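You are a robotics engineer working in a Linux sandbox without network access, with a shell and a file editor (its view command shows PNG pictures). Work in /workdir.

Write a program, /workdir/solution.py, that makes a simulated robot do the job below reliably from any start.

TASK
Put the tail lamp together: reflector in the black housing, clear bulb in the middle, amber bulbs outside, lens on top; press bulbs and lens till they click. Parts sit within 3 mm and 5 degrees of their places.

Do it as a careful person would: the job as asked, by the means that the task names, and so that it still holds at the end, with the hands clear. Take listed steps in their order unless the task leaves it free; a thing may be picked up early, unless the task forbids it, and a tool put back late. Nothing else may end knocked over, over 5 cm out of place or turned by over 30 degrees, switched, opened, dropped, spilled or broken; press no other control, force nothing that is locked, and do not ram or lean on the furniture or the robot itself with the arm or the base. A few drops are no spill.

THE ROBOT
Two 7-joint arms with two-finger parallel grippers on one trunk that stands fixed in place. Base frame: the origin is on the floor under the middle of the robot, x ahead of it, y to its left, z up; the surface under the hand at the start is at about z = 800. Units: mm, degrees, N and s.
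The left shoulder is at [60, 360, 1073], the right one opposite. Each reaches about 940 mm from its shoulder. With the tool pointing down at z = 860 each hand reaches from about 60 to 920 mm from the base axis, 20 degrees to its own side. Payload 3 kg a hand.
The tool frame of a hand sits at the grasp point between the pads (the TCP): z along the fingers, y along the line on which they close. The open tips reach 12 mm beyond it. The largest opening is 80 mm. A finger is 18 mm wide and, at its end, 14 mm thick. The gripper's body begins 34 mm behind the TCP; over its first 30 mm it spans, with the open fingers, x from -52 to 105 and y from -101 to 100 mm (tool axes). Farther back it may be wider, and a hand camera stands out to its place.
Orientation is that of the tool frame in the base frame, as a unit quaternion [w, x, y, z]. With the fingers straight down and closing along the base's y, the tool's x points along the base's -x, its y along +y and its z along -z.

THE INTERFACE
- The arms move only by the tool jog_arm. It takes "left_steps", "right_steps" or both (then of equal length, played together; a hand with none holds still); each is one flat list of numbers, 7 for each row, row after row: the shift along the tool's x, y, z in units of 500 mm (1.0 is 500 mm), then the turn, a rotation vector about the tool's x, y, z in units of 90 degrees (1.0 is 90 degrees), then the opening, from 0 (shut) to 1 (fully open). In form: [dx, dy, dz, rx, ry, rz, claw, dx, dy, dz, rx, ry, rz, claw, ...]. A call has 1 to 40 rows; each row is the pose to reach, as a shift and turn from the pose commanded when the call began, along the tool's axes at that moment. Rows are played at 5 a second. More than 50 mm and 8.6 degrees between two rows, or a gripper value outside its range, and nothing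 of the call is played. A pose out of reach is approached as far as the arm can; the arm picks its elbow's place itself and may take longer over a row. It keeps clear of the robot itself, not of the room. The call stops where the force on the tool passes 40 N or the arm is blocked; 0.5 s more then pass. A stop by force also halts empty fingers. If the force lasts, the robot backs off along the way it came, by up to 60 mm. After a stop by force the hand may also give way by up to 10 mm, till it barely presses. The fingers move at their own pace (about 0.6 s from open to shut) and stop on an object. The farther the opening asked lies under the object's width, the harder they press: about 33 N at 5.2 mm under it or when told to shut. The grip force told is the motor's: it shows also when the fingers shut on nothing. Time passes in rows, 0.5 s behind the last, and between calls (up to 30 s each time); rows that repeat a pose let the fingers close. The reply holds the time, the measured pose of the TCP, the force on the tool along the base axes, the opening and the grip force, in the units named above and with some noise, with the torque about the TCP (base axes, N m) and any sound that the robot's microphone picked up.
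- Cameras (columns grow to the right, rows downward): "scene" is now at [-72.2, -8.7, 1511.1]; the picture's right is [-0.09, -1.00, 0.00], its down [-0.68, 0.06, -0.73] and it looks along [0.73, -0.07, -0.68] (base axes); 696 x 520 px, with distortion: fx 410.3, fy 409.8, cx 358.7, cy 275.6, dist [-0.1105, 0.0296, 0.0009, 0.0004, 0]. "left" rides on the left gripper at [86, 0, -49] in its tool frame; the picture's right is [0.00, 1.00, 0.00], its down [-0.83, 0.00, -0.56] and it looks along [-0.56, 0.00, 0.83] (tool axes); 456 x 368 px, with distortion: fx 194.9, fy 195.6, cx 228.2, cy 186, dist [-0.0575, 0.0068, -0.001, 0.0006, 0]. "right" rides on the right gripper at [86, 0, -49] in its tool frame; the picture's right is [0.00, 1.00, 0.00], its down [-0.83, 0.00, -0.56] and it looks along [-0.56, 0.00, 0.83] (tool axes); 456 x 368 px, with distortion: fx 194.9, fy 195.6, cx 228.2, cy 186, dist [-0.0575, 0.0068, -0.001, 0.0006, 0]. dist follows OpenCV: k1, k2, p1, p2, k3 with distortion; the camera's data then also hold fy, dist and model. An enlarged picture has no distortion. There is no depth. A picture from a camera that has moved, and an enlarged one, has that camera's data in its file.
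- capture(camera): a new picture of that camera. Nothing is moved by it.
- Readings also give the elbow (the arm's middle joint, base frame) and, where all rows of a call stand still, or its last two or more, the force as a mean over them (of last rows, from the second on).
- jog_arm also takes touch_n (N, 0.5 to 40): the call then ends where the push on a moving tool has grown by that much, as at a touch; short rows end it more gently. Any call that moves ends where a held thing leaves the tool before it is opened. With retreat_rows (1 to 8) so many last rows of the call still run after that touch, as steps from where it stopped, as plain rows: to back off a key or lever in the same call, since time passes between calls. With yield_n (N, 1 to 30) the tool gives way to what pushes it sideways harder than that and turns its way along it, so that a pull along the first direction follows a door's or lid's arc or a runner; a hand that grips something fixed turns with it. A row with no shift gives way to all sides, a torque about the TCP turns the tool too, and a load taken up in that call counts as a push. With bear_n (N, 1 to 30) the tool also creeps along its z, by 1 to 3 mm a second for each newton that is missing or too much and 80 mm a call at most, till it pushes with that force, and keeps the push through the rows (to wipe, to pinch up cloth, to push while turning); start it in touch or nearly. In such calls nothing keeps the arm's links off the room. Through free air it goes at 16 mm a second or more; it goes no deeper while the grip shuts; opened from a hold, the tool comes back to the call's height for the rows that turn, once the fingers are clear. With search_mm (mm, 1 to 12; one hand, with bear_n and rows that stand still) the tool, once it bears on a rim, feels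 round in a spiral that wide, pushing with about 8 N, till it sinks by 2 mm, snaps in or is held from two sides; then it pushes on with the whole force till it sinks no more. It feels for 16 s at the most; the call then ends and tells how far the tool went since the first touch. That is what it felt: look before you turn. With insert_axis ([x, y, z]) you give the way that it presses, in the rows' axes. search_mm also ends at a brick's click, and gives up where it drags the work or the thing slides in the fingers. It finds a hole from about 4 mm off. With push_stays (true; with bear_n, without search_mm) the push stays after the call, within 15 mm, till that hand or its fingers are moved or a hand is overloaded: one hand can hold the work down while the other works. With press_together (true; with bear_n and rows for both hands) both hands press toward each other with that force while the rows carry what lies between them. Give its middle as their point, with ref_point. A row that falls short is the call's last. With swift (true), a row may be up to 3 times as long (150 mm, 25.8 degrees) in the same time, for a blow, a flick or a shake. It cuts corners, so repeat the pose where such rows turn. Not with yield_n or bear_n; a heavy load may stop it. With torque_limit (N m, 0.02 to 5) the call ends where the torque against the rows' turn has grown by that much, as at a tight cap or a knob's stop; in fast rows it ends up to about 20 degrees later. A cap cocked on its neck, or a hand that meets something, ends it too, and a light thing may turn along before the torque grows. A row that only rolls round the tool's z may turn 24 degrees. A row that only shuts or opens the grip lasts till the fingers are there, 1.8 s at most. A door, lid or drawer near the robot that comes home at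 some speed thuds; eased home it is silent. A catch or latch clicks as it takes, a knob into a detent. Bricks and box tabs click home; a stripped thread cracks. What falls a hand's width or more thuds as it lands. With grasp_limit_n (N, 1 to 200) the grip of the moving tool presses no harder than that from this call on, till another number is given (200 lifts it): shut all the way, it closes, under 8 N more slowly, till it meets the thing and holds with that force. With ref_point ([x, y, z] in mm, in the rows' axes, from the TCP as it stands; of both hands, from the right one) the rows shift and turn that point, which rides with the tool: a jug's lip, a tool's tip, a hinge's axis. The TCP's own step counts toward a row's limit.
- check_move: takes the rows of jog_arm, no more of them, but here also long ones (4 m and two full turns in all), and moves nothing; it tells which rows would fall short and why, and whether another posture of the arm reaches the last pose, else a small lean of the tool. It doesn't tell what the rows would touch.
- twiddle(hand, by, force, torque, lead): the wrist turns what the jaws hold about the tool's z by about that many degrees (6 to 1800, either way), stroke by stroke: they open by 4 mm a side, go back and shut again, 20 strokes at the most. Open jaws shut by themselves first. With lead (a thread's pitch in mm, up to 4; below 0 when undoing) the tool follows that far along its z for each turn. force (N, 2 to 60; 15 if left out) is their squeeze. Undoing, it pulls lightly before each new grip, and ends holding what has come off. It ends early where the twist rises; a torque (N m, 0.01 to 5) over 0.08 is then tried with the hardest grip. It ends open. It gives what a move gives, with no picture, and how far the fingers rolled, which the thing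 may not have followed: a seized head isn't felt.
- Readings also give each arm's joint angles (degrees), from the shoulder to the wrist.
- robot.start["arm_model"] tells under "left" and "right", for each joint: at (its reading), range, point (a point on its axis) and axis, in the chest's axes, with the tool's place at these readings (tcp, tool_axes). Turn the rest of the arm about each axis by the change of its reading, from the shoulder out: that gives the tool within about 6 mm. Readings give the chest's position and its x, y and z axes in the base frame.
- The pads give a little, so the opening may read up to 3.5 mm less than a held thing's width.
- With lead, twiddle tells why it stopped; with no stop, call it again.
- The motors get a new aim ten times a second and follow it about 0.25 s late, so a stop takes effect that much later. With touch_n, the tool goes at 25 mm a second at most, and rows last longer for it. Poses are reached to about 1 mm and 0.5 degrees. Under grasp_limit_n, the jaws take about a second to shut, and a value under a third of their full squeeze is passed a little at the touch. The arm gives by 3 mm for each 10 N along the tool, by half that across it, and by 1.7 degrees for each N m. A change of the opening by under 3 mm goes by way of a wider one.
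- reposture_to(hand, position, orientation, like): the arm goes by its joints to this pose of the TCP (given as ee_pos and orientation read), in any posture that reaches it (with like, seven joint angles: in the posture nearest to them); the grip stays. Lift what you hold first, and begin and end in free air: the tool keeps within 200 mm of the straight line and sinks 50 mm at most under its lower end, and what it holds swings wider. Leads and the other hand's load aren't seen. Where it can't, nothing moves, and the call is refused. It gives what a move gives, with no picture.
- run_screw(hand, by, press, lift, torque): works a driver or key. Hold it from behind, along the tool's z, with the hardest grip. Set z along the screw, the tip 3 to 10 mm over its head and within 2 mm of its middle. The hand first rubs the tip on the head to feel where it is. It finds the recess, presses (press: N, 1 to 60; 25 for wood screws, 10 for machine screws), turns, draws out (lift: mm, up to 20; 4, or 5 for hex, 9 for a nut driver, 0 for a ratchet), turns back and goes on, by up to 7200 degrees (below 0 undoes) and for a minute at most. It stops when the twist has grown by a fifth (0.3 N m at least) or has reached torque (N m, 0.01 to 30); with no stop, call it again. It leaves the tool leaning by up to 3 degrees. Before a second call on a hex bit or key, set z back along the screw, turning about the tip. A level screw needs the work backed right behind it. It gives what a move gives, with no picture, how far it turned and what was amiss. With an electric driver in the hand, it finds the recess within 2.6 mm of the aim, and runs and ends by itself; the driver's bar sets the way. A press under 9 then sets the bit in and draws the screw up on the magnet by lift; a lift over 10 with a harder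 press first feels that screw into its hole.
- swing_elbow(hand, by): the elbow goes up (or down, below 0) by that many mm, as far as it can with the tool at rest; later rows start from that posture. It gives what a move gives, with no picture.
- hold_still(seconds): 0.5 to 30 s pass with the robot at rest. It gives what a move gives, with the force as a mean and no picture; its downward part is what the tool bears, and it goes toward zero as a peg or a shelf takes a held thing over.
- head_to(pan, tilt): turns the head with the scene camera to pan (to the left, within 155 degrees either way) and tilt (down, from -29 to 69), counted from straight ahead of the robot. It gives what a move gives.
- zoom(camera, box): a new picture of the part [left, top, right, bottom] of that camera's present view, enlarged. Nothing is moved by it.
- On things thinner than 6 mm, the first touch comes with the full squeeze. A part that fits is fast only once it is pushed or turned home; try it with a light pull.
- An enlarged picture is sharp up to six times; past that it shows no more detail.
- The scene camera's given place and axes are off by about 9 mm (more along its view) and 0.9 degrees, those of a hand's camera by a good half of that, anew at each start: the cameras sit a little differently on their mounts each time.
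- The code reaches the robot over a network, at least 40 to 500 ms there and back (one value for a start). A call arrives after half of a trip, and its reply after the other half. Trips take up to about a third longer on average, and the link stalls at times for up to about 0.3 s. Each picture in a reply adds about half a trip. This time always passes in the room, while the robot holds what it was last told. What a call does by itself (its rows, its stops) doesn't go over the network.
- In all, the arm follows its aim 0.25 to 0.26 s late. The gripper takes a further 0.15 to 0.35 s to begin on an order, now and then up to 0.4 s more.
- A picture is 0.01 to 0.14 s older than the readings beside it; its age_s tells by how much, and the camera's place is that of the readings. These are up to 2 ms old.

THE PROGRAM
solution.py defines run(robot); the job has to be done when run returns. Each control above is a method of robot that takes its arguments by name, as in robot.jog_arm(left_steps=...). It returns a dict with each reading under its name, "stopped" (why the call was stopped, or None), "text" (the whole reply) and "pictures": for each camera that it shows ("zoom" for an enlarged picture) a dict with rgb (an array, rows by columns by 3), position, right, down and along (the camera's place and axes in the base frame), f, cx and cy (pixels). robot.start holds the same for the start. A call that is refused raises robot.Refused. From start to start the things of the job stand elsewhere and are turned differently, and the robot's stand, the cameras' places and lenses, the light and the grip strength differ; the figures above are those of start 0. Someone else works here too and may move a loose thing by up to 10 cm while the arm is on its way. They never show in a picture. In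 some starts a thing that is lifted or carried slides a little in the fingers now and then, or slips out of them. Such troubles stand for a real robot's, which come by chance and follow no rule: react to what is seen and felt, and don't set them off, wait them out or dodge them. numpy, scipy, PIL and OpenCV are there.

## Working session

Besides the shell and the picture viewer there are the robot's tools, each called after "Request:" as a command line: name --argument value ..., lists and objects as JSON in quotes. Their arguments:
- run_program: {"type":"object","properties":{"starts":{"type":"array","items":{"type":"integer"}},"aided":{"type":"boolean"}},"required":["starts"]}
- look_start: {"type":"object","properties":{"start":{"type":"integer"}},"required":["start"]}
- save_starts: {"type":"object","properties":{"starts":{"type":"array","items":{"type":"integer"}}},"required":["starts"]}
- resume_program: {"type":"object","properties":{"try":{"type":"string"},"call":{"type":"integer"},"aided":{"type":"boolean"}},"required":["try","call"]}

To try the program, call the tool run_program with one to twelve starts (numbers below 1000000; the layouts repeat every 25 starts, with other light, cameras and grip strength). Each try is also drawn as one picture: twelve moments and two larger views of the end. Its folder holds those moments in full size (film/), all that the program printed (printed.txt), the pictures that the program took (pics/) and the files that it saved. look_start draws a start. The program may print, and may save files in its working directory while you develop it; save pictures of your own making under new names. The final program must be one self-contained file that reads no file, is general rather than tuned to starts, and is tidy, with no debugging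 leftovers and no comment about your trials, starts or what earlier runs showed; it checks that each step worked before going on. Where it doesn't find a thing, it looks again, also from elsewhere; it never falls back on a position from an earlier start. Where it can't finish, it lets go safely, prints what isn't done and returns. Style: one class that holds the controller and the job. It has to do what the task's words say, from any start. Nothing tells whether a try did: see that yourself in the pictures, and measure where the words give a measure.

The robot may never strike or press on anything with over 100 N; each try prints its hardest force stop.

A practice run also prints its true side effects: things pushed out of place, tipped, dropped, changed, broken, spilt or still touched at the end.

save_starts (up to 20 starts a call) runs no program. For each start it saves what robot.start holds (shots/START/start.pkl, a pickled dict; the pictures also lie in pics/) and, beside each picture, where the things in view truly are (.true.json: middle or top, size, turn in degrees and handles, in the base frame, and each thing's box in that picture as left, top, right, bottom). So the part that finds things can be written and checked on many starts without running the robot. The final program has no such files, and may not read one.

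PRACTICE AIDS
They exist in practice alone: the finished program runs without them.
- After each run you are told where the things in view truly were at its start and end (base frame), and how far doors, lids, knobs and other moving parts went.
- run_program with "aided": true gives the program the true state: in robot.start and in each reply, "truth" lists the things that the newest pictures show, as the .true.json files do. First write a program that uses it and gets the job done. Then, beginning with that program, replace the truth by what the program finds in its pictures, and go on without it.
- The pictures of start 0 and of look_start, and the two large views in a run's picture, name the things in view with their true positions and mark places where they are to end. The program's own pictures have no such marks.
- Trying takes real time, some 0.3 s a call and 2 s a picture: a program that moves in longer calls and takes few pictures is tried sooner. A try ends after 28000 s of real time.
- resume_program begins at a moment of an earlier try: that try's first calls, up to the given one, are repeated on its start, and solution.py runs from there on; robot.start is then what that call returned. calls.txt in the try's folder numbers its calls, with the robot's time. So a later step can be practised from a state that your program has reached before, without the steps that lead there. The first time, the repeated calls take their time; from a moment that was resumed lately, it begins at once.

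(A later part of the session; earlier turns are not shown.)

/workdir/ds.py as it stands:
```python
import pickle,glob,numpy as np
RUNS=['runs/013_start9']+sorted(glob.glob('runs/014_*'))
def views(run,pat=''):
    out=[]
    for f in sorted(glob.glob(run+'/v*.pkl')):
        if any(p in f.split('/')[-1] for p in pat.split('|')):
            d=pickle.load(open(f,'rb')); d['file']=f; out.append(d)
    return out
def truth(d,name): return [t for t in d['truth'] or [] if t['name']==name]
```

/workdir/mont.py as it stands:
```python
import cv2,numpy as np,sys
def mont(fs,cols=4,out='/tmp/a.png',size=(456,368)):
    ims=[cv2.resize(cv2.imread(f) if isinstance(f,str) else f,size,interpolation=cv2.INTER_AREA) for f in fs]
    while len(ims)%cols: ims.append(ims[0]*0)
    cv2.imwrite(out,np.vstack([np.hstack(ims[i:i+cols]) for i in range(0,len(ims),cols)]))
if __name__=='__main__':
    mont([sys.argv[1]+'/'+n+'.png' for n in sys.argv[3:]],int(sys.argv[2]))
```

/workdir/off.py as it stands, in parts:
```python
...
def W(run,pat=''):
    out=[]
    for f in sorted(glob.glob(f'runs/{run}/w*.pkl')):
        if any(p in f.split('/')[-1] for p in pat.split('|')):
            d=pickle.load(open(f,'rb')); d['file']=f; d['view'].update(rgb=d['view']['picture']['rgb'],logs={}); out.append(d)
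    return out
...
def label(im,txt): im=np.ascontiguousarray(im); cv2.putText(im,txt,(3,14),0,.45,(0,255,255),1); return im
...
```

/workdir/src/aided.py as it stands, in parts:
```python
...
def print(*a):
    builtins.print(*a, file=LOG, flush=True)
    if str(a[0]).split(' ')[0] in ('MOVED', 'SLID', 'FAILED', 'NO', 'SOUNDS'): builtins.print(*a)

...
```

Request:
run_program --starts '[422,423,424,425,426,427,428,429,430,431,432,433]' --aided true

```text
start 422: the program ran to its end; ended at 326 s after 205 calls; force stops 0; side effects: none; picture: runs/041_start422/film.png
truly, at the start (base frame, mm): tail lamp housing middle [722.0, -177.0, 812.0], turned -78.0 degrees; lamp reflector middle [596.0, 24.0, 813.0], turned -103.0 degrees; amber bulb middle [714.0, 33.0, 830.0], turned -108.0 degrees; clear bulb middle [701.0, -8.0, 830.0], turned -108.0 degrees; amber bulb middle [728.0, 75.0, 830.0], turned -108.0 degrees; tail lamp lens middle [606.0, -170.0, 815.0], turned -103.0 degrees; bulb block middle [714.0, 33.0, 809.0], turned -108.0 degrees; vice jaw middle [950.0, 144.0, 868.0], slid to 36.0 (shut 0.0, open 60.0); vice handle middle [950.0, 153.0, 852.0], turned to 3240.0 degrees (shut 0.0, open 5400.0)
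truly, at the end (base frame, mm): tail lamp housing middle [724.0, -175.0, 812.0], turned -78.0 degrees; lamp reflector middle [724.0, -175.0, 821.0], turned -78.0 degrees; amber bulb middle [734.0, -224.0, 829.0], turned -79.0 degrees; clear bulb middle [724.0, -175.0, 829.0], turned -78.0 degrees; amber bulb middle [714.0, -126.0, 829.0], turned -78.0 degrees; tail lamp lens middle [724.0, -175.0, 840.0], turned -78.0 degrees
truly, parts that move: vice jaw slides from 0 (shut) to 60 (open) mm: 36 at the start, 36 to 36 on the way, 36 at the end; vice handle turns from 0 (shut) to 5400 (open) degrees: 3240 at the start, 3240 to 3240 on the way, 3240 at the end; battery pack latch turns from 0 (shut) to 14 (open) degrees: -0 at the start, -0 to -0 on the way, -0 at the end; spark plug tester button slides from 0 (shut) to 3 (open) mm: -0 at the start, -0 to -0 on the way, -0 at the end; contact arm of the spark plug tester turns from 0 (shut) to 108 (open) degrees: 108 at the start, 108 to 108 on the way, 108 at the end
The tail lamp is together.
[] t=326 cpu=48 pics=62

start 423: the program ran to its end; ended at 338 s after 212 calls; force stops 0; side effects: none; picture: runs/041_start423/film.png
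truly, at the start (base frame, mm): tail lamp housing middle [769.0, -21.0, 812.0], turned -80.0 degrees; lamp reflector middle [643.0, 105.0, 813.0], turned -113.0 degrees; amber bulb middle [772.0, 156.0, 830.0], turned -59.0 degrees; clear bulb middle [795.0, 118.0, 830.0], turned -59.0 degrees; amber bulb middle [749.0, 193.0, 830.0], turned -59.0 degrees; tail lamp lens middle [636.0, -131.0, 815.0], turned -97.0 degrees; bulb block middle [772.0, 156.0, 809.0], turned -59.0 degrees; used spark plug middle [890.0, -151.0, 810.0], turned -102.0 degrees; new spark plug middle [890.0, -203.0, 810.0], turned -82.0 degrees
truly, at the end (base frame, mm): tail lamp housing middle [768.0, -22.0, 812.0], turned -80.0 degrees; lamp reflector middle [768.0, -22.0, 821.0], turned -79.0 degrees; amber bulb middle [777.0, -71.0, 829.0], turned -79.0 degrees; clear bulb middle [768.0, -22.0, 829.0], turned -80.0 degrees; amber bulb middle [759.0, 28.0, 829.0], turned -80.0 degrees; tail lamp lens middle [768.0, -22.0, 840.0], turned -79.0 degrees
truly, parts that move: battery pack latch turns from 0 (shut) to 14 (open) degrees: -0 at the start, -0 to -0 on the way, -0 at the end; spark plug tester button slides from 0 (shut) to 3 (open) mm: -0 at the start, -0 to -0 on the way, -0 at the end; vice jaw slides from 0 (shut) to 60 (open) mm: 36 at the start, 36 to 36 on the way, 36 at the end; vice handle turns from 0 (shut) to 5400 (open) degrees: 3240 at the start, 3240 to 3240 on the way, 3240 at the end; contact arm of the spark plug tester turns from 0 (shut) to 108 (open) degrees: 108 at the start, 108 to 108 on the way, 108 at the end
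The tail lamp is together.
['slid amber'] t=337 cpu=55 pics=70

start 424: the program ran to its end; ended at 286 s after 198 calls; force stops 0; side effects: none; picture: runs/041_start424/film.png
truly, at the start (base frame, mm): tail lamp housing middle [657.0, -116.0, 812.0], turned -96.0 degrees; lamp reflector middle [538.0, 17.0, 813.0], turned -123.0 degrees; amber bulb middle [657.0, 56.0, 830.0], turned -96.0 degrees; clear bulb middle [652.0, 12.0, 830.0], turned -96.0 degrees; amber bulb middle [661.0, 100.0, 830.0], turned -96.0 degrees; tail lamp lens middle [571.0, -302.0, 815.0], turned 103.0 degrees; new spark plug middle [740.0, -303.0, 810.0], turned -82.0 degrees; used spark plug middle [740.0, -251.0, 810.0], turned -102.0 degrees; blue rag middle [766.0, -392.0, 803.0], its own corners [[694.0, -336.0, 803.0], [714.0, -464.0, 803.0], [840.0, -448.0, 805.0], [821.0, -320.0, 804.0]], 100% lying open; wire brush middle [830.0, -200.0, 820.0], turned -87.0 degrees; long engine bolt middle [739.0, -110.0, 808.0], turned -80.0 degrees; battery pack latch middle [745.0, -500.0, 831.0], turned to -0.0 degrees (shut 0.0, open 14.0); vice jaw middle [850.0, 144.0, 868.0], slid to 36.0 (shut 0.0, open 60.0); vice handle middle [850.0, 153.0, 852.0], turned to 3240.0 degrees (shut 0.0, open 5400.0); bulb block middle [657.0, 56.0, 809.0], turned -96.0 degrees; battery pack middle [800.0, -500.0, 822.0], turned -90.0 degrees
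truly, at the end (base frame, mm): tail lamp housing middle [657.0, -118.0, 812.0], turned -96.0 degrees; lamp reflector middle [657.0, -118.0, 821.0], turned -96.0 degrees; amber bulb middle [652.0, -167.0, 829.0], turned -96.0 degrees; clear bulb middle [657.0, -118.0, 829.0], turned -96.0 degrees; amber bulb middle [662.0, -68.0, 829.0], turned -96.0 degrees; tail lamp lens middle [657.0, -118.0, 840.0], turned 84.0 degrees
truly, parts that move: battery pack latch turns from 0 (shut) to 14 (open) degrees: -0 at the start, -0 to -0 on the way, -0 at the end; vice jaw slides from 0 (shut) to 60 (open) mm: 36 at the start, 36 to 36 on the way, 36 at the end; vice handle turns from 0 (shut) to 5400 (open) degrees: 3240 at the start, 3240 to 3240 on the way, 3240 at the end; spark plug tester button slides from 0 (shut) to 3 (open) mm: -0 at the start, -0 to -0 on the way, -0 at the end; contact arm of the spark plug tester turns from 0 (shut) to 108 (open) degrees: 108 at the start, 108 to 108 on the way, 108 at the end
The tail lamp is together.
[] t=286 cpu=48 pics=62

start 425: the program ran to its end; ended at 423 s after 273 calls; force stops 0; side effects: none; picture: runs/041_start425/film.png
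truly, at the start (base frame, mm): tail lamp housing middle [746.0, -118.0, 812.0], turned -94.0 degrees; lamp reflector middle [610.0, -29.0, 813.0], turned -155.0 degrees; amber bulb middle [812.0, 66.0, 830.0], turned -88.0 degrees; clear bulb middle [813.0, 22.0, 830.0], turned -88.0 degrees; amber bulb middle [810.0, 110.0, 830.0], turned -88.0 degrees; tail lamp lens middle [612.0, -200.0, 815.0], turned -112.0 degrees; bulb block middle [812.0, 66.0, 809.0], turned -88.0 degrees; vice jaw middle [950.0, 144.0, 868.0], slid to 36.0 (shut 0.0, open 60.0); vice handle middle [950.0, 153.0, 852.0], turned to 3240.0 degrees (shut 0.0, open 5400.0); used spark plug middle [840.0, -251.0, 810.0], turned -102.0 degrees; new spark plug middle [840.0, -303.0, 810.0], turned -82.0 degrees
truly, at the end (base frame, mm): tail lamp housing middle [748.0, -118.0, 812.0], turned -95.0 degrees; lamp reflector middle [748.0, -118.0, 821.0], turned -95.0 degrees; amber bulb middle [744.0, -167.0, 829.0], turned -95.0 degrees; clear bulb middle [748.0, -118.0, 829.0], turned -95.0 degrees; amber bulb middle [753.0, -68.0, 829.0], turned -95.0 degrees; tail lamp lens middle [748.0, -118.0, 840.0], turned -95.0 degrees
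truly, parts that move: vice jaw slides from 0 (shut) to 60 (open) mm: 36 at the start, 36 to 36 on the way, 36 at the end; vice handle turns from 0 (shut) to 5400 (open) degrees: 3240 at the start, 3240 to 3240 on the way, 3240 at the end; battery pack latch turns from 0 (shut) to 14 (open) degrees: -0 at the start, -0 to -0 on the way, -0 at the end; spark plug tester button slides from 0 (shut) to 3 (open) mm: -0 at the start, -0 to -0 on the way, -0 at the end; contact arm of the spark plug tester turns from 0 (shut) to 108 (open) degrees: 108 at the start, 108 to 108 on the way, 108 at the end
The tail lamp is together.
['feel reflector', 'STOP stopped in row 6 (right hand): the held thing left the tool; the commanded pose ', 'found [ 619. -206.  801.] tilt 0 T([620.0, -205.0, 815.0], 0)', 'search lamp', 'STOP stopped in row 6 (right hand): the held thing left the tool; the commanded pose ', 'found [ 618. -204.  801.] tilt 0 T([619.0, -203.0, 815.0], 0)', 'search lamp'] t=423 cpu=66 pics=84

start 426: the program ran to its end; ended at 297 s after 211 calls; force stops 0; side effects: none; picture: runs/041_start426/film.png
truly, at the start (base frame, mm): tail lamp housing middle [695.0, -226.0, 812.0], turned 84.0 degrees; lamp reflector middle [586.0, -62.0, 813.0], turned -91.0 degrees; amber bulb middle [752.0, -39.0, 830.0], turned -108.0 degrees; clear bulb middle [738.0, -81.0, 830.0], turned -108.0 degrees; amber bulb middle [765.0, 3.0, 830.0], turned -108.0 degrees; tail lamp lens middle [586.0, -258.0, 815.0], turned 102.0 degrees; used spark plug middle [840.0, -351.0, 810.0], turned -102.0 degrees; long engine bolt middle [839.0, -210.0, 808.0], turned -80.0 degrees; new spark plug middle [840.0, -403.0, 810.0], turned -82.0 degrees
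truly, at the end (base frame, mm): tail lamp housing middle [695.0, -227.0, 812.0], turned 84.0 degrees; lamp reflector middle [696.0, -227.0, 821.0], turned -96.0 degrees; amber bulb middle [690.0, -276.0, 829.0], turned -95.0 degrees; clear bulb middle [695.0, -227.0, 829.0], turned -97.0 degrees; amber bulb middle [701.0, -177.0, 829.0], turned -97.0 degrees; tail lamp lens middle [695.0, -227.0, 840.0], turned 84.0 degrees
truly, parts that move: contact arm of the spark plug tester turns from 0 (shut) to 108 (open) degrees: 108 at the start, 108 to 108 on the way, 108 at the end; vice jaw slides from 0 (shut) to 60 (open) mm: 36 at the start, 36 to 36 on the way, 36 at the end; vice handle turns from 0 (shut) to 5400 (open) degrees: 3240 at the start, 3240 to 3240 on the way, 3240 at the end
The tail lamp is together.
['feel reflector'] t=297 cpu=47 pics=62

start 427: the program ran to its end; ended at 303 s after 214 calls; force stops 0; side effects: none; picture: runs/041_start427/film.png
truly, at the start (base frame, mm): tail lamp housing middle [752.0, -152.0, 812.0], turned -87.0 degrees; lamp reflector middle [605.0, 31.0, 813.0], turned -72.0 degrees; amber bulb middle [803.0, 67.0, 830.0], turned -94.0 degrees; clear bulb middle [801.0, 23.0, 830.0], turned -94.0 degrees; amber bulb middle [806.0, 111.0, 830.0], turned -94.0 degrees; tail lamp lens middle [671.0, -322.0, 815.0], turned 166.0 degrees; new spark plug middle [840.0, -303.0, 810.0], turned -82.0 degrees; used spark plug middle [840.0, -251.0, 810.0], turned -102.0 degrees; blue rag middle [866.0, -392.0, 803.0], its own corners [[794.0, -336.0, 803.0], [814.0, -464.0, 803.0], [940.0, -448.0, 805.0], [921.0, -320.0, 804.0]], 100% lying open; long engine bolt middle [839.0, -110.0, 808.0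], turned -80.0 degrees; battery pack latch middle [845.0, -500.0, 831.0], turned to -0.0 degrees (shut 0.0, open 14.0); bulb block middle [803.0, 67.0, 809.0], turned -94.0 degrees; wire brush middle [930.0, -200.0, 820.0], turned -87.0 degrees; battery pack middle [900.0, -500.0, 822.0], turned -90.0 degrees
truly, at the end (base frame, mm): tail lamp housing middle [754.0, -153.0, 812.0], turned -87.0 degrees; lamp reflector middle [754.0, -154.0, 821.0], turned -87.0 degrees; amber bulb middle [756.0, -203.0, 829.0], turned -87.0 degrees; clear bulb middle [754.0, -153.0, 829.0], turned -87.0 degrees; amber bulb middle [751.0, -103.0, 829.0], turned -87.0 degrees; tail lamp lens middle [754.0, -153.0, 840.0], turned 93.0 degrees
truly, parts that move: battery pack latch turns from 0 (shut) to 14 (open) degrees: -0 at the start, -0 to -0 on the way, -0 at the end; spark plug tester button slides from 0 (shut) to 3 (open) mm: -0 at the start, -0 to -0 on the way, -0 at the end; vice jaw slides from 0 (shut) to 60 (open) mm: 36 at the start, 36 to 36 on the way, 36 at the end; vice handle turns from 0 (shut) to 5400 (open) degrees: 3240 at the start, 3240 to 3240 on the way, 3240 at the end; contact arm of the spark plug tester turns from 0 (shut) to 108 (open) degrees: 108 at the start, 108 to 108 on the way, 108 at the end
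The tail lamp is together.
['slid reflector', 'slid clear', 'slid amber'] t=303 cpu=55 pics=70

start 428: the program ran to its end; ended at 289 s after 210 calls; force stops 0; side effects: none; picture: runs/041_start428/film.png
truly, at the start (base frame, mm): tail lamp housing middle [756.0, -69.0, 812.0], turned -101.0 degrees; lamp reflector middle [636.0, 86.0, 813.0], turned -85.0 degrees; amber bulb middle [817.0, 103.0, 830.0], turned -76.0 degrees; clear bulb middle [828.0, 60.0, 830.0], turned -76.0 degrees; amber bulb middle [806.0, 146.0, 830.0], turned -76.0 degrees; tail lamp lens middle [655.0, -141.0, 815.0], turned -96.0 degrees; bulb block middle [817.0, 103.0, 809.0], turned -76.0 degrees
truly, at the end (base frame, mm): tail lamp housing middle [758.0, -71.0, 812.0], turned -102.0 degrees; lamp reflector middle [758.0, -71.0, 821.0], turned -102.0 degrees; amber bulb middle [748.0, -120.0, 829.0], turned -103.0 degrees; clear bulb middle [758.0, -71.0, 829.0], turned -102.0 degrees; amber bulb middle [768.0, -22.0, 829.0], turned -101.0 degrees; tail lamp lens middle [758.0, -71.0, 840.0], turned -101.0 degrees
truly, parts that move: battery pack latch turns from 0 (shut) to 14 (open) degrees: -0 at the start, -0 to -0 on the way, -0 at the end; vice jaw slides from 0 (shut) to 60 (open) mm: 36 at the start, 36 to 36 on the way, 36 at the end; contact arm of the spark plug tester turns from 0 (shut) to 108 (open) degrees: 108 at the start, 108 to 108 on the way, 108 at the end; vice handle turns from 0 (shut) to 5400 (open) degrees: 3240 at the start, 3240 to 3240 on the way, 3240 at the end
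The tail lamp is together.
[] t=289 cpu=53 pics=70

start 429: the program ran to its end; ended at 315 s after 218 calls; force stops 0; side effects: none; picture: runs/041_start429/film.png
truly, at the start (base frame, mm): tail lamp housing middle [770.0, -117.0, 812.0], turned -89.0 degrees; lamp reflector middle [673.0, 38.0, 813.0], turned 73.0 degrees; amber bulb middle [793.0, 79.0, 830.0], turned -68.0 degrees; clear bulb middle [810.0, 38.0, 830.0], turned -68.0 degrees; amber bulb middle [777.0, 120.0, 830.0], turned -68.0 degrees; tail lamp lens middle [763.0, -301.0, 815.0], turned -65.0 degrees; bulb block middle [793.0, 79.0, 809.0], turned -68.0 degrees; new spark plug middle [890.0, -253.0, 810.0], turned -82.0 degrees; used spark plug middle [890.0, -201.0, 810.0], turned -102.0 degrees; blue rag middle [916.0, -342.0, 803.0], its own corners [[844.0, -286.0, 803.0], [864.0, -414.0, 803.0], [990.0, -398.0, 805.0], [971.0, -270.0, 804.0]], 100% lying open; battery pack latch middle [894.0, -450.0, 831.0], turned to -0.0 degrees (shut 0.0, open 14.0); long engine bolt middle [889.0, -60.0, 808.0], turned -80.0 degrees
truly, at the end (base frame, mm): tail lamp housing middle [770.0, -116.0, 812.0], turned -89.0 degrees; lamp reflector middle [770.0, -116.0, 821.0], turned 91.0 degrees; amber bulb middle [771.0, -166.0, 829.0], turned -89.0 degrees; clear bulb middle [770.0, -116.0, 829.0], turned -88.0 degrees; amber bulb middle [769.0, -66.0, 829.0], turned -88.0 degrees; tail lamp lens middle [770.0, -116.0, 840.0], turned -89.0 degrees
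truly, parts that move: battery pack latch turns from 0 (shut) to 14 (open) degrees: -0 at the start, -0 to -0 on the way, -0 at the end; vice jaw slides from 0 (shut) to 60 (open) mm: 36 at the start, 36 to 36 on the way, 36 at the end; vice handle turns from 0 (shut) to 5400 (open) degrees: 3240 at the start, 3240 to 3240 on the way, 3240 at the end; contact arm of the spark plug tester turns from 0 (shut) to 108 (open) degrees: 108 at the start, 108 to 108 on the way, 108 at the end
The tail lamp is together.
['slid lens'] t=315 cpu=56 pics=72

start 430: the program ran to its end; ended at 275 s after 205 calls; force stops 0; side effects: none; picture: runs/041_start430/film.png
truly, at the start (base frame, mm): tail lamp housing middle [746.0, -209.0, 812.0], turned -87.0 degrees; lamp reflector middle [658.0, -98.0, 813.0], turned 92.0 degrees; amber bulb middle [779.0, -35.0, 830.0], turned -94.0 degrees; clear bulb middle [776.0, -79.0, 830.0], turned -94.0 degrees; amber bulb middle [783.0, 9.0, 830.0], turned -94.0 degrees; tail lamp lens middle [659.0, -407.0, 815.0], turned -103.0 degrees; bulb block middle [779.0, -35.0, 809.0], turned -94.0 degrees; vice jaw middle [950.0, 44.0, 868.0], slid to 36.0 (shut 0.0, open 60.0); vice handle middle [950.0, 53.0, 852.0], turned to 3240.0 degrees (shut 0.0, open 5400.0)
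truly, at the end (base frame, mm): tail lamp housing middle [746.0, -208.0, 812.0], turned -87.0 degrees; lamp reflector middle [746.0, -208.0, 821.0], turned 93.0 degrees; amber bulb middle [749.0, -258.0, 829.0], turned -87.0 degrees; clear bulb middle [746.0, -208.0, 829.0], turned -87.0 degrees; amber bulb middle [744.0, -158.0, 829.0], turned -87.0 degrees; tail lamp lens middle [746.0, -208.0, 840.0], turned -87.0 degrees
truly, parts that move: vice jaw slides from 0 (shut) to 60 (open) mm: 36 at the start, 36 to 36 on the way, 36 at the end; vice handle turns from 0 (shut) to 5400 (open) degrees: 3240 at the start, 3240 to 3240 on the way, 3240 at the end; battery pack latch turns from 0 (shut) to 14 (open) degrees: -0 at the start, -0 to -0 on the way, -0 at the end; spark plug tester button slides from 0 (shut) to 3 (open) mm: -0 at the start, -0 to -0 on the way, -0 at the end; contact arm of the spark plug tester turns from 0 (shut) to 108 (open) degrees: 108 at the start, 108 to 108 on the way, 108 at the end
The tail lamp is together.
[] t=275 cpu=58 pics=64

start 431: the program ran to its end; ended at 637 s after 355 calls; force stops 0; side effects: none; picture: runs/041_start431/film.png
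truly, at the start (base frame, mm): tail lamp housing middle [770.0, -144.0, 812.0], turned -60.0 degrees; lamp reflector middle [648.0, 93.0, 813.0], turned -87.0 degrees; amber bulb middle [764.0, 88.0, 830.0], turned -105.0 degrees; clear bulb middle [752.0, 45.0, 830.0], turned -105.0 degrees; amber bulb middle [775.0, 130.0, 830.0], turned -105.0 degrees; tail lamp lens middle [660.0, -214.0, 815.0], turned -90.0 degrees; bulb block middle [764.0, 88.0, 809.0], turned -105.0 degrees; long engine bolt middle [889.0, -60.0, 808.0], turned -80.0 degrees
truly, at the end (base frame, mm): tail lamp housing middle [772.0, -144.0, 812.0], turned -61.0 degrees; lamp reflector middle [772.0, -144.0, 821.0], turned -61.0 degrees; amber bulb middle [796.0, -188.0, 829.0], turned -59.0 degrees; clear bulb middle [772.0, -144.0, 829.0], turned -61.0 degrees; amber bulb middle [747.0, -100.0, 829.0], turned -61.0 degrees; tail lamp lens middle [772.0, -144.0, 840.0], turned -61.0 degrees
truly, parts that move: battery pack latch turns from 0 (shut) to 14 (open) degrees: -0 at the start, -0 to -0 on the way, -0 at the end; vice jaw slides from 0 (shut) to 60 (open) mm: 36 at the start, 36 to 36 on the way, 36 at the end; vice handle turns from 0 (shut) to 5400 (open) degrees: 3240 at the start, 3240 to 3240 on the way, 3240 at the end; contact arm of the spark plug tester turns from 0 (shut) to 108 (open) degrees: 108 at the start, 108 to 108 on the way, 108 at the end
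The tail lamp is together.
['slid amber', 'found [ 751. -107.  837.] tilt 17 T([749.0, -106.0, 831.0], 24)', 'transfer amber p0 w20 moved 224', 'found [703.  44. 811.] tilt 90 T([705.0, 49.0, 810.0], 90)', 'search lens', 'transfer amber p-90 w20 moved 2', 'stands False', 'found [704.  44. 809.] tilt 90 T([707.0, 48.0, 810.0], 90)', 'transfer amber p0 w41 moved 73', 'found [645.  86. 812.] tilt 83 T([647.0, 89.0, 810.0], 90)', 'search lens', 'transfer amber p-90 w20 moved 235', 'stands True', 'search lamp', 'slid lens'] t=637 cpu=166 pics=103

start 432: the program ran to its end; ended at 274 s after 197 calls; force stops 0; side effects: none; picture: runs/041_start432/film.png
truly, at the start (base frame, mm): tail lamp housing middle [723.0, -123.0, 812.0], turned -88.0 degrees; lamp reflector middle [628.0, 3.0, 813.0], turned -87.0 degrees; amber bulb middle [795.0, 60.0, 830.0], turned -61.0 degrees; clear bulb middle [817.0, 22.0, 830.0], turned -61.0 degrees; amber bulb middle [774.0, 99.0, 830.0], turned -61.0 degrees; tail lamp lens middle [596.0, -199.0, 815.0], turned -105.0 degrees; bulb block middle [795.0, 60.0, 809.0], turned -61.0 degrees; vice jaw middle [950.0, 144.0, 868.0], slid to 36.0 (shut 0.0, open 60.0)
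truly, at the end (base frame, mm): tail lamp housing middle [723.0, -122.0, 812.0], turned -88.0 degrees; lamp reflector middle [723.0, -123.0, 821.0], turned -88.0 degrees; amber bulb middle [724.0, -172.0, 829.0], turned -89.0 degrees; clear bulb middle [723.0, -122.0, 829.0], turned -88.0 degrees; amber bulb middle [721.0, -73.0, 829.0], turned -89.0 degrees; tail lamp lens middle [723.0, -122.0, 840.0], turned -88.0 degrees
truly, parts that move: vice jaw slides from 0 (shut) to 60 (open) mm: 36 at the start, 36 to 36 on the way, 36 at the end; battery pack latch turns from 0 (shut) to 14 (open) degrees: -0 at the start, -0 to -0 on the way, -0 at the end; spark plug tester button slides from 0 (shut) to 3 (open) mm: -0 at the start, -0 to -0 on the way, -0 at the end; vice handle turns from 0 (shut) to 5400 (open) degrees: 3240 at the start, 3240 to 3240 on the way, 3240 at the end; contact arm of the spark plug tester turns from 0 (shut) to 108 (open) degrees: 108 at the start, 108 to 108 on the way, 108 at the end
The tail lamp is together.
[] t=274 cpu=48 pics=62

start 433: the program ran to its end; ended at 272 s after 197 calls; force stops 0; side effects: none; picture: runs/041_start433/film.png
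truly, at the start (base frame, mm): tail lamp housing middle [753.0, -101.0, 812.0], turned 140.0 degrees; lamp reflector middle [615.0, -136.0, 813.0], turned 122.0 degrees; amber bulb middle [700.0, 71.0, 830.0], turned -39.0 degrees; clear bulb middle [734.0, 43.0, 830.0], turned -39.0 degrees; amber bulb middle [666.0, 99.0, 830.0], turned -39.0 degrees; tail lamp lens middle [751.0, -325.0, 815.0], turned -58.0 degrees; vice jaw middle [711.0, 208.0, 868.0], slid to 36.0 (shut 0.0, open 60.0); vice handle middle [705.0, 214.0, 852.0], turned to 3240.0 degrees (shut 0.0, open 5400.0); parts scale tare button middle [671.0, 509.0, 979.0], slid to -0.0 (shut 0.0, open 2.0); long engine bolt middle [812.0, -49.0, 808.0], turned -35.0 degrees; bulb block middle [700.0, 71.0, 809.0], turned -39.0 degrees; used spark plug middle [913.0, -149.0, 810.0], turned -57.0 degrees; new spark plug middle [949.0, -186.0, 810.0], turned -37.0 degrees
truly, at the end (base frame, mm): tail lamp housing middle [756.0, -101.0, 812.0], turned 139.0 degrees; lamp reflector middle [756.0, -101.0, 821.0], turned 140.0 degrees; amber bulb middle [794.0, -133.0, 829.0], turned -40.0 degrees; clear bulb middle [756.0, -101.0, 829.0], turned -40.0 degrees; amber bulb middle [718.0, -68.0, 829.0], turned -41.0 degrees; tail lamp lens middle [756.0, -101.0, 840.0], turned -40.0 degrees; parts scale tare button middle [671.0, 509.0, 979.0], slid to -0.0 (shut 0.0, open 2.0); steel parts dish middle [481.0, 707.0, 981.0], turned -45.0 degrees; top tool cabinet drawer middle [517.0, 687.0, 872.0], slid to 0.0 (shut 0.0, open 375.0); parts scale middle [693.0, 608.0, 969.0], turned -45.0 degrees; vice jaw middle [711.0, 208.0, 868.0], slid to 36.0 (shut 0.0, open 60.0); vice handle middle [705.0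, 214.0, 852.0], turned to 3240.0 degrees (shut 0.0, open 5400.0); second tool cabinet drawer middle [517.0, 687.0, 779.0], slid to 0.0 (shut 0.0, open 375.0)
truly, parts that move: vice jaw slides from 0 (shut) to 60 (open) mm: 36 at the start, 36 to 36 on the way, 36 at the end; vice handle turns from 0 (shut) to 5400 (open) degrees: 3240 at the start, 3240 to 3240 on the way, 3240 at the end; parts scale tare button slides from 0 (shut) to 2 (open) mm: -0 at the start, -0 to -0 on the way, -0 at the end; top tool cabinet drawer slides from 0 (shut) to 375 (open) mm: 0 at the start, 0 to 0 on the way, 0 at the end; second tool cabinet drawer slides from 0 (shut) to 375 (open) mm: 0 at the start, 0 to 0 on the way, 0 at the end; battery pack latch turns from 0 (shut) to 14 (open) degrees: -0 at the start, -0 to -0 on the way, -0 at the end; contact arm of the spark plug tester turns from 0 (shut) to 108 (open) degrees: 108 at the start, 108 to 108 on the way, 108 at the end
The tail lamp is together.
[] t=272 cpu=48 pics=62
```

```bash
cd /workdir && awk '/^> fit \(amber 50/{f=1} f' runs/041_start431/log.txt | cut -c1-200 | sed -n '/> lower_in/,/> recover_bulb/p' | head -60; grep -n "^> fit" runs/041_start431/log.txt
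```

```text
> lower_in (50)
> sight_lamp (50)
    233.9 l  [769.9, 134.7, 899.5] F [0.2, 0.3, -0.8] M [0.01, -0.01, 0.02] op 18.4 13.3 q47 100.1 -170.0   
    236.7 l  [728.5, -104.2, 902.7] F [0.1, -1.1, 0.2] M [0.0, -0.01, -0.02] op 18.4 13.1 q47 69.3 -103.5   
    pic 58 lower_in_sight_lamp
      match reflector (135, 135, 0) (0.65 [ 771.47 -142.14  809.35] yaw119.4) tilt0.0 [0.42, 0.32]
      match reflector (6, 6, 0) (0.65 [ 771.47 -142.16  809.35] yaw119.4) tilt0.0 []
< sight_lamp True
> sight_slot (50)
    pic 59 lower_in_sight_slot
      match slot (2.5, 2.5, 0) (0.74 [746.89 -98.71 801.35] yaw119.4) tilt0.0 []
> slid ()
    pic 60 lower_in_slid
      match amber (1, 2, 0) (0.15 [ 735.29 -100.98  865.17] yaw119.6) tilt0.2 []
      match amber (8, 2, 10) (0.67 [ 734.52 -101.17  858.41] yaw119.6) tilt0.2 []
      match amber (3, 1, 3) (0.67 [ 734.51 -101.11  858.41] yaw119.2) tilt0.2 []
< slid True
   held [-16.46  -1.5   41.65] yaw119.2
    240.4 l  [740.1, -102.5, 910.5] F [0.0, 1.0, -0.1] M [0.03, 0.01, -0.01] op 18.4 12.9 q47 66.0 -105.6   
    242.7 l {'touch_n': 4} [739.7, -102.8, 872.7] F [0.8, -0.3, 0.6] M [0.01, -0.01, -0.02] op 18.4 13.1 q47 65.3 -103.8   
> in_place (lamp)
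    pic 61 lower_in_in_place:lamp
      match reflector (10, 10, 0) (0.59 [ 771.68 -142.25  809.35] yaw119.4) tilt0.0 [0.11, 0.11]
      match reflector (6, 6, 0) (0.59 [ 771.69 -142.25  809.35] yaw119.4) tilt0.0 []
< in_place True
> slid ()
    pic 62 lower_in_slid
      match amber (1, 2, 0) (0.67 [745.59 -99.97 828.39] yaw119.2) tilt0.1 []
      match amber (8, 2, 10) (0.67 [746.12 -99.93 829.45] yaw119.2) tilt0.1 []
      match amber (3, 1, 3) (0.68 [745.79 -99.96 828.79] yaw119.2) tilt0.1 []
< slid False
    245.1 l {'touch_n': 4} [738.9, -103.1, 864.7] F [-0.1, 0.2, -0.2] M [-0.01, 0.05, -0.02] op 18.4 13.4 q47 65.2 -103.4   
    246.1 l {'touch_n': 4} [740.4, -103.2, 864.9] F [-0.9, 0.1, 0.3] M [-0.02, -0.02, 0.04] op 18.4 12.4 q47 64.0 -103.8   
    247.1 l {'touch_n': 4} [740.3, -102.4, 864.8] F [-0.6, 0.2, -0.6] M [0.01, -0.01, 0.01] op 18.4 12.9 q47 64.4 -103.7   
    248.1 l {'touch_n': 4} [741.1, -101.1, 865.0] F [0.1, -0.9, 0.0] M [0.0, -0.01, -0.04] op 18.4 13.4 q47 64.4 -103.8   
    249.1 l {'touch_n': 4} [741.1, -101.2, 865.1] F [0.3, 0.5, 0.1] M [0.06, 0.0, 0.02] op 18.4 12.6 q47 64.4 -103.8   
    250.9 l {'touch_n': 4} [741.8, -102.0, 859.0] F [0.1, -0.1, -0.3] M [0.02, -0.03, 0.0] op 18.4 13.2 q47 63.8 -103.7   
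< lower_in True
    252.2 l  [741.4, -102.9, 859.3] F [0.4, -0.3, 0.1] M [0.0, 0.0, -0.03] op 34.4 0.0 q47 64.0 -103.6   
> sits_in_lamp (amber 50)
    253.4 l  [741.4, -102.9, 880.1] F [0.8, 0.3, -0.5] M [0.01, -0.03, -0.01] op 34.4 0.1 q47 64.7 -104.5   
    254.4 l  [741.7, -101.6, 879.9] F [0.1, 0.3, 0.6] M [0.0, -0.02, -0.01] op 34.4 0.1 q47 65.1 -104.4   
    pic 63 fit:amber_sits_in_lamp:amber
      match reflector (10, 10, 0) (0.62 [ 771.68 -142.25  809.35] yaw119.4) tilt0.0 [0.09, 0.09]
      match reflector (6, 6, 0) (0.62 [ 771.69 -142.25  809.35] yaw119.4) tilt0.0 []
    pic 64 fit:amber_sits_in_lamp:amber
      match amber (3, 3, 3) (0.10 [745.86 -97.3  812.8 ] yaw119.4) tilt0.0 []
< sits_in_lamp False
> recover_bulb (amber [747.57 -98.93 814.69])
> lower_in (50)
> sight_lamp (50)
    563.2 r  [658.2, -151.1, 898.2] F [-0.3, 0.3, -0.8] M [0.02, 0.03, 0.03] op 19.1 13.3 q47 113.0 -99.6   
    565.2 r  [731.4, -98.0, 901.5] F [0.5, -0.1, 0.7] M [0.0, 0.05, 0.0] op 19.1 13.1 q47 97.5 -142.6   
    pic 90 lower_in_sight_lamp
      match reflector (135, 135, 0) (0.63 [ 770.76 -144.48  807.87] yaw119.0) tilt0.0 [0.42, 0.3]
      match reflector (6, 6, 0) (0.63 [ 770.76 -144.54  807.87] yaw119.0) tilt0.0 []
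< sight_lamp True
> sight_slot (50)
    pic 91 lower_in_sight_slot
      match slot (2.5, 2.5, 0) (0.73 [ 746.23 -100.82  799.87] yaw119.0) tilt0.0 []
111:> fit (reflector 0)
178:> fit (clear 0)
260:> fit (amber -50)
344:> fit (amber 50)
830:> fit (lens 0)
```

```bash
cd /workdir && python - <<'EOF'
from off import *
D=W('041_start431','w059|w060|w062|w063|w064|w057')
for d in D:
    print(d['file'][-40:],d['tool'][0],d['table'],[(t['centre'],t['tilt'],t['foot_top_z'],t['yaw']) for t in d['truth'] if 'amber' in t['name']], d['held'] and d['held']['p'])
mont([label(d['view']['rgb'][...,::-1].copy(),d['file'].split('/')[-1][1:-4]) for d in D],3,size=(456,368),out='/tmp/a.png')
EOF
```

```text
1_start431/w057_fit:amber_pick:amber.pkl [770.  134.4 848.9] {'left': np.float64(801.351667756925), 'right': np.float64(799.8680148300826), 'scene': 800.0} [([795.0, -188.0, 829.0], 0, [808.0, 849.0], -59.0), ([776.0, 131.0, 831.0], 1, [810.0, 851.0], -105.0)] None
41_start431/w059_lower_in_sight_slot.pkl [ 728.5 -104.2  902.7] {'left': np.float64(801.351667756925), 'right': np.float64(799.8680148300826), 'scene': 800.0} [([795.0, -188.0, 829.0], 0, [808.0, 849.0], -59.0), ([735.0, -103.0, 880.0], 1, [859.0, 901.0], -61.0)] [-13.26  -1.45  35.69]
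runs/041_start431/w060_lower_in_slid.pkl [ 728.5 -104.2  902.7] {'left': np.float64(801.351667756925), 'right': np.float64(799.8680148300826), 'scene': 800.0} [([795.0, -188.0, 829.0], 0, [808.0, 849.0], -59.0), ([735.0, -103.0, 880.0], 1, [859.0, 901.0], -61.0)] [-13.26  -1.45  35.69]
runs/041_start431/w062_lower_in_slid.pkl [ 739.7 -102.8  872.7] {'left': np.float64(801.351667756925), 'right': np.float64(799.8680148300826), 'scene': 800.0} [([795.0, -188.0, 829.0], 0, [808.0, 849.0], -59.0), ([746.0, -101.0, 850.0], 1, [830.0, 871.0], -61.0)] [-16.46  -1.5   41.65]
31/w063_fit:amber_sits_in_lamp:amber.pkl [ 741.7 -101.6  879.9] {'left': np.float64(801.351667756925), 'right': np.float64(799.8680148300826), 'scene': 800.0} [([795.0, -188.0, 829.0], 0, [808.0, 849.0], -59.0), ([749.0, -106.0, 831.0], 24, [808.0, 854.0], -60.0)] None
31/w064_fit:amber_sits_in_lamp:amber.pkl [ 741.7 -101.6  879.9] {'left': np.float64(801.351667756925), 'right': np.float64(799.8680148300826), 'scene': 800.0} [([795.0, -188.0, 829.0], 0, [808.0, 849.0], -59.0), ([749.0, -106.0, 831.0], 24, [808.0, 854.0], -60.0)] None
```

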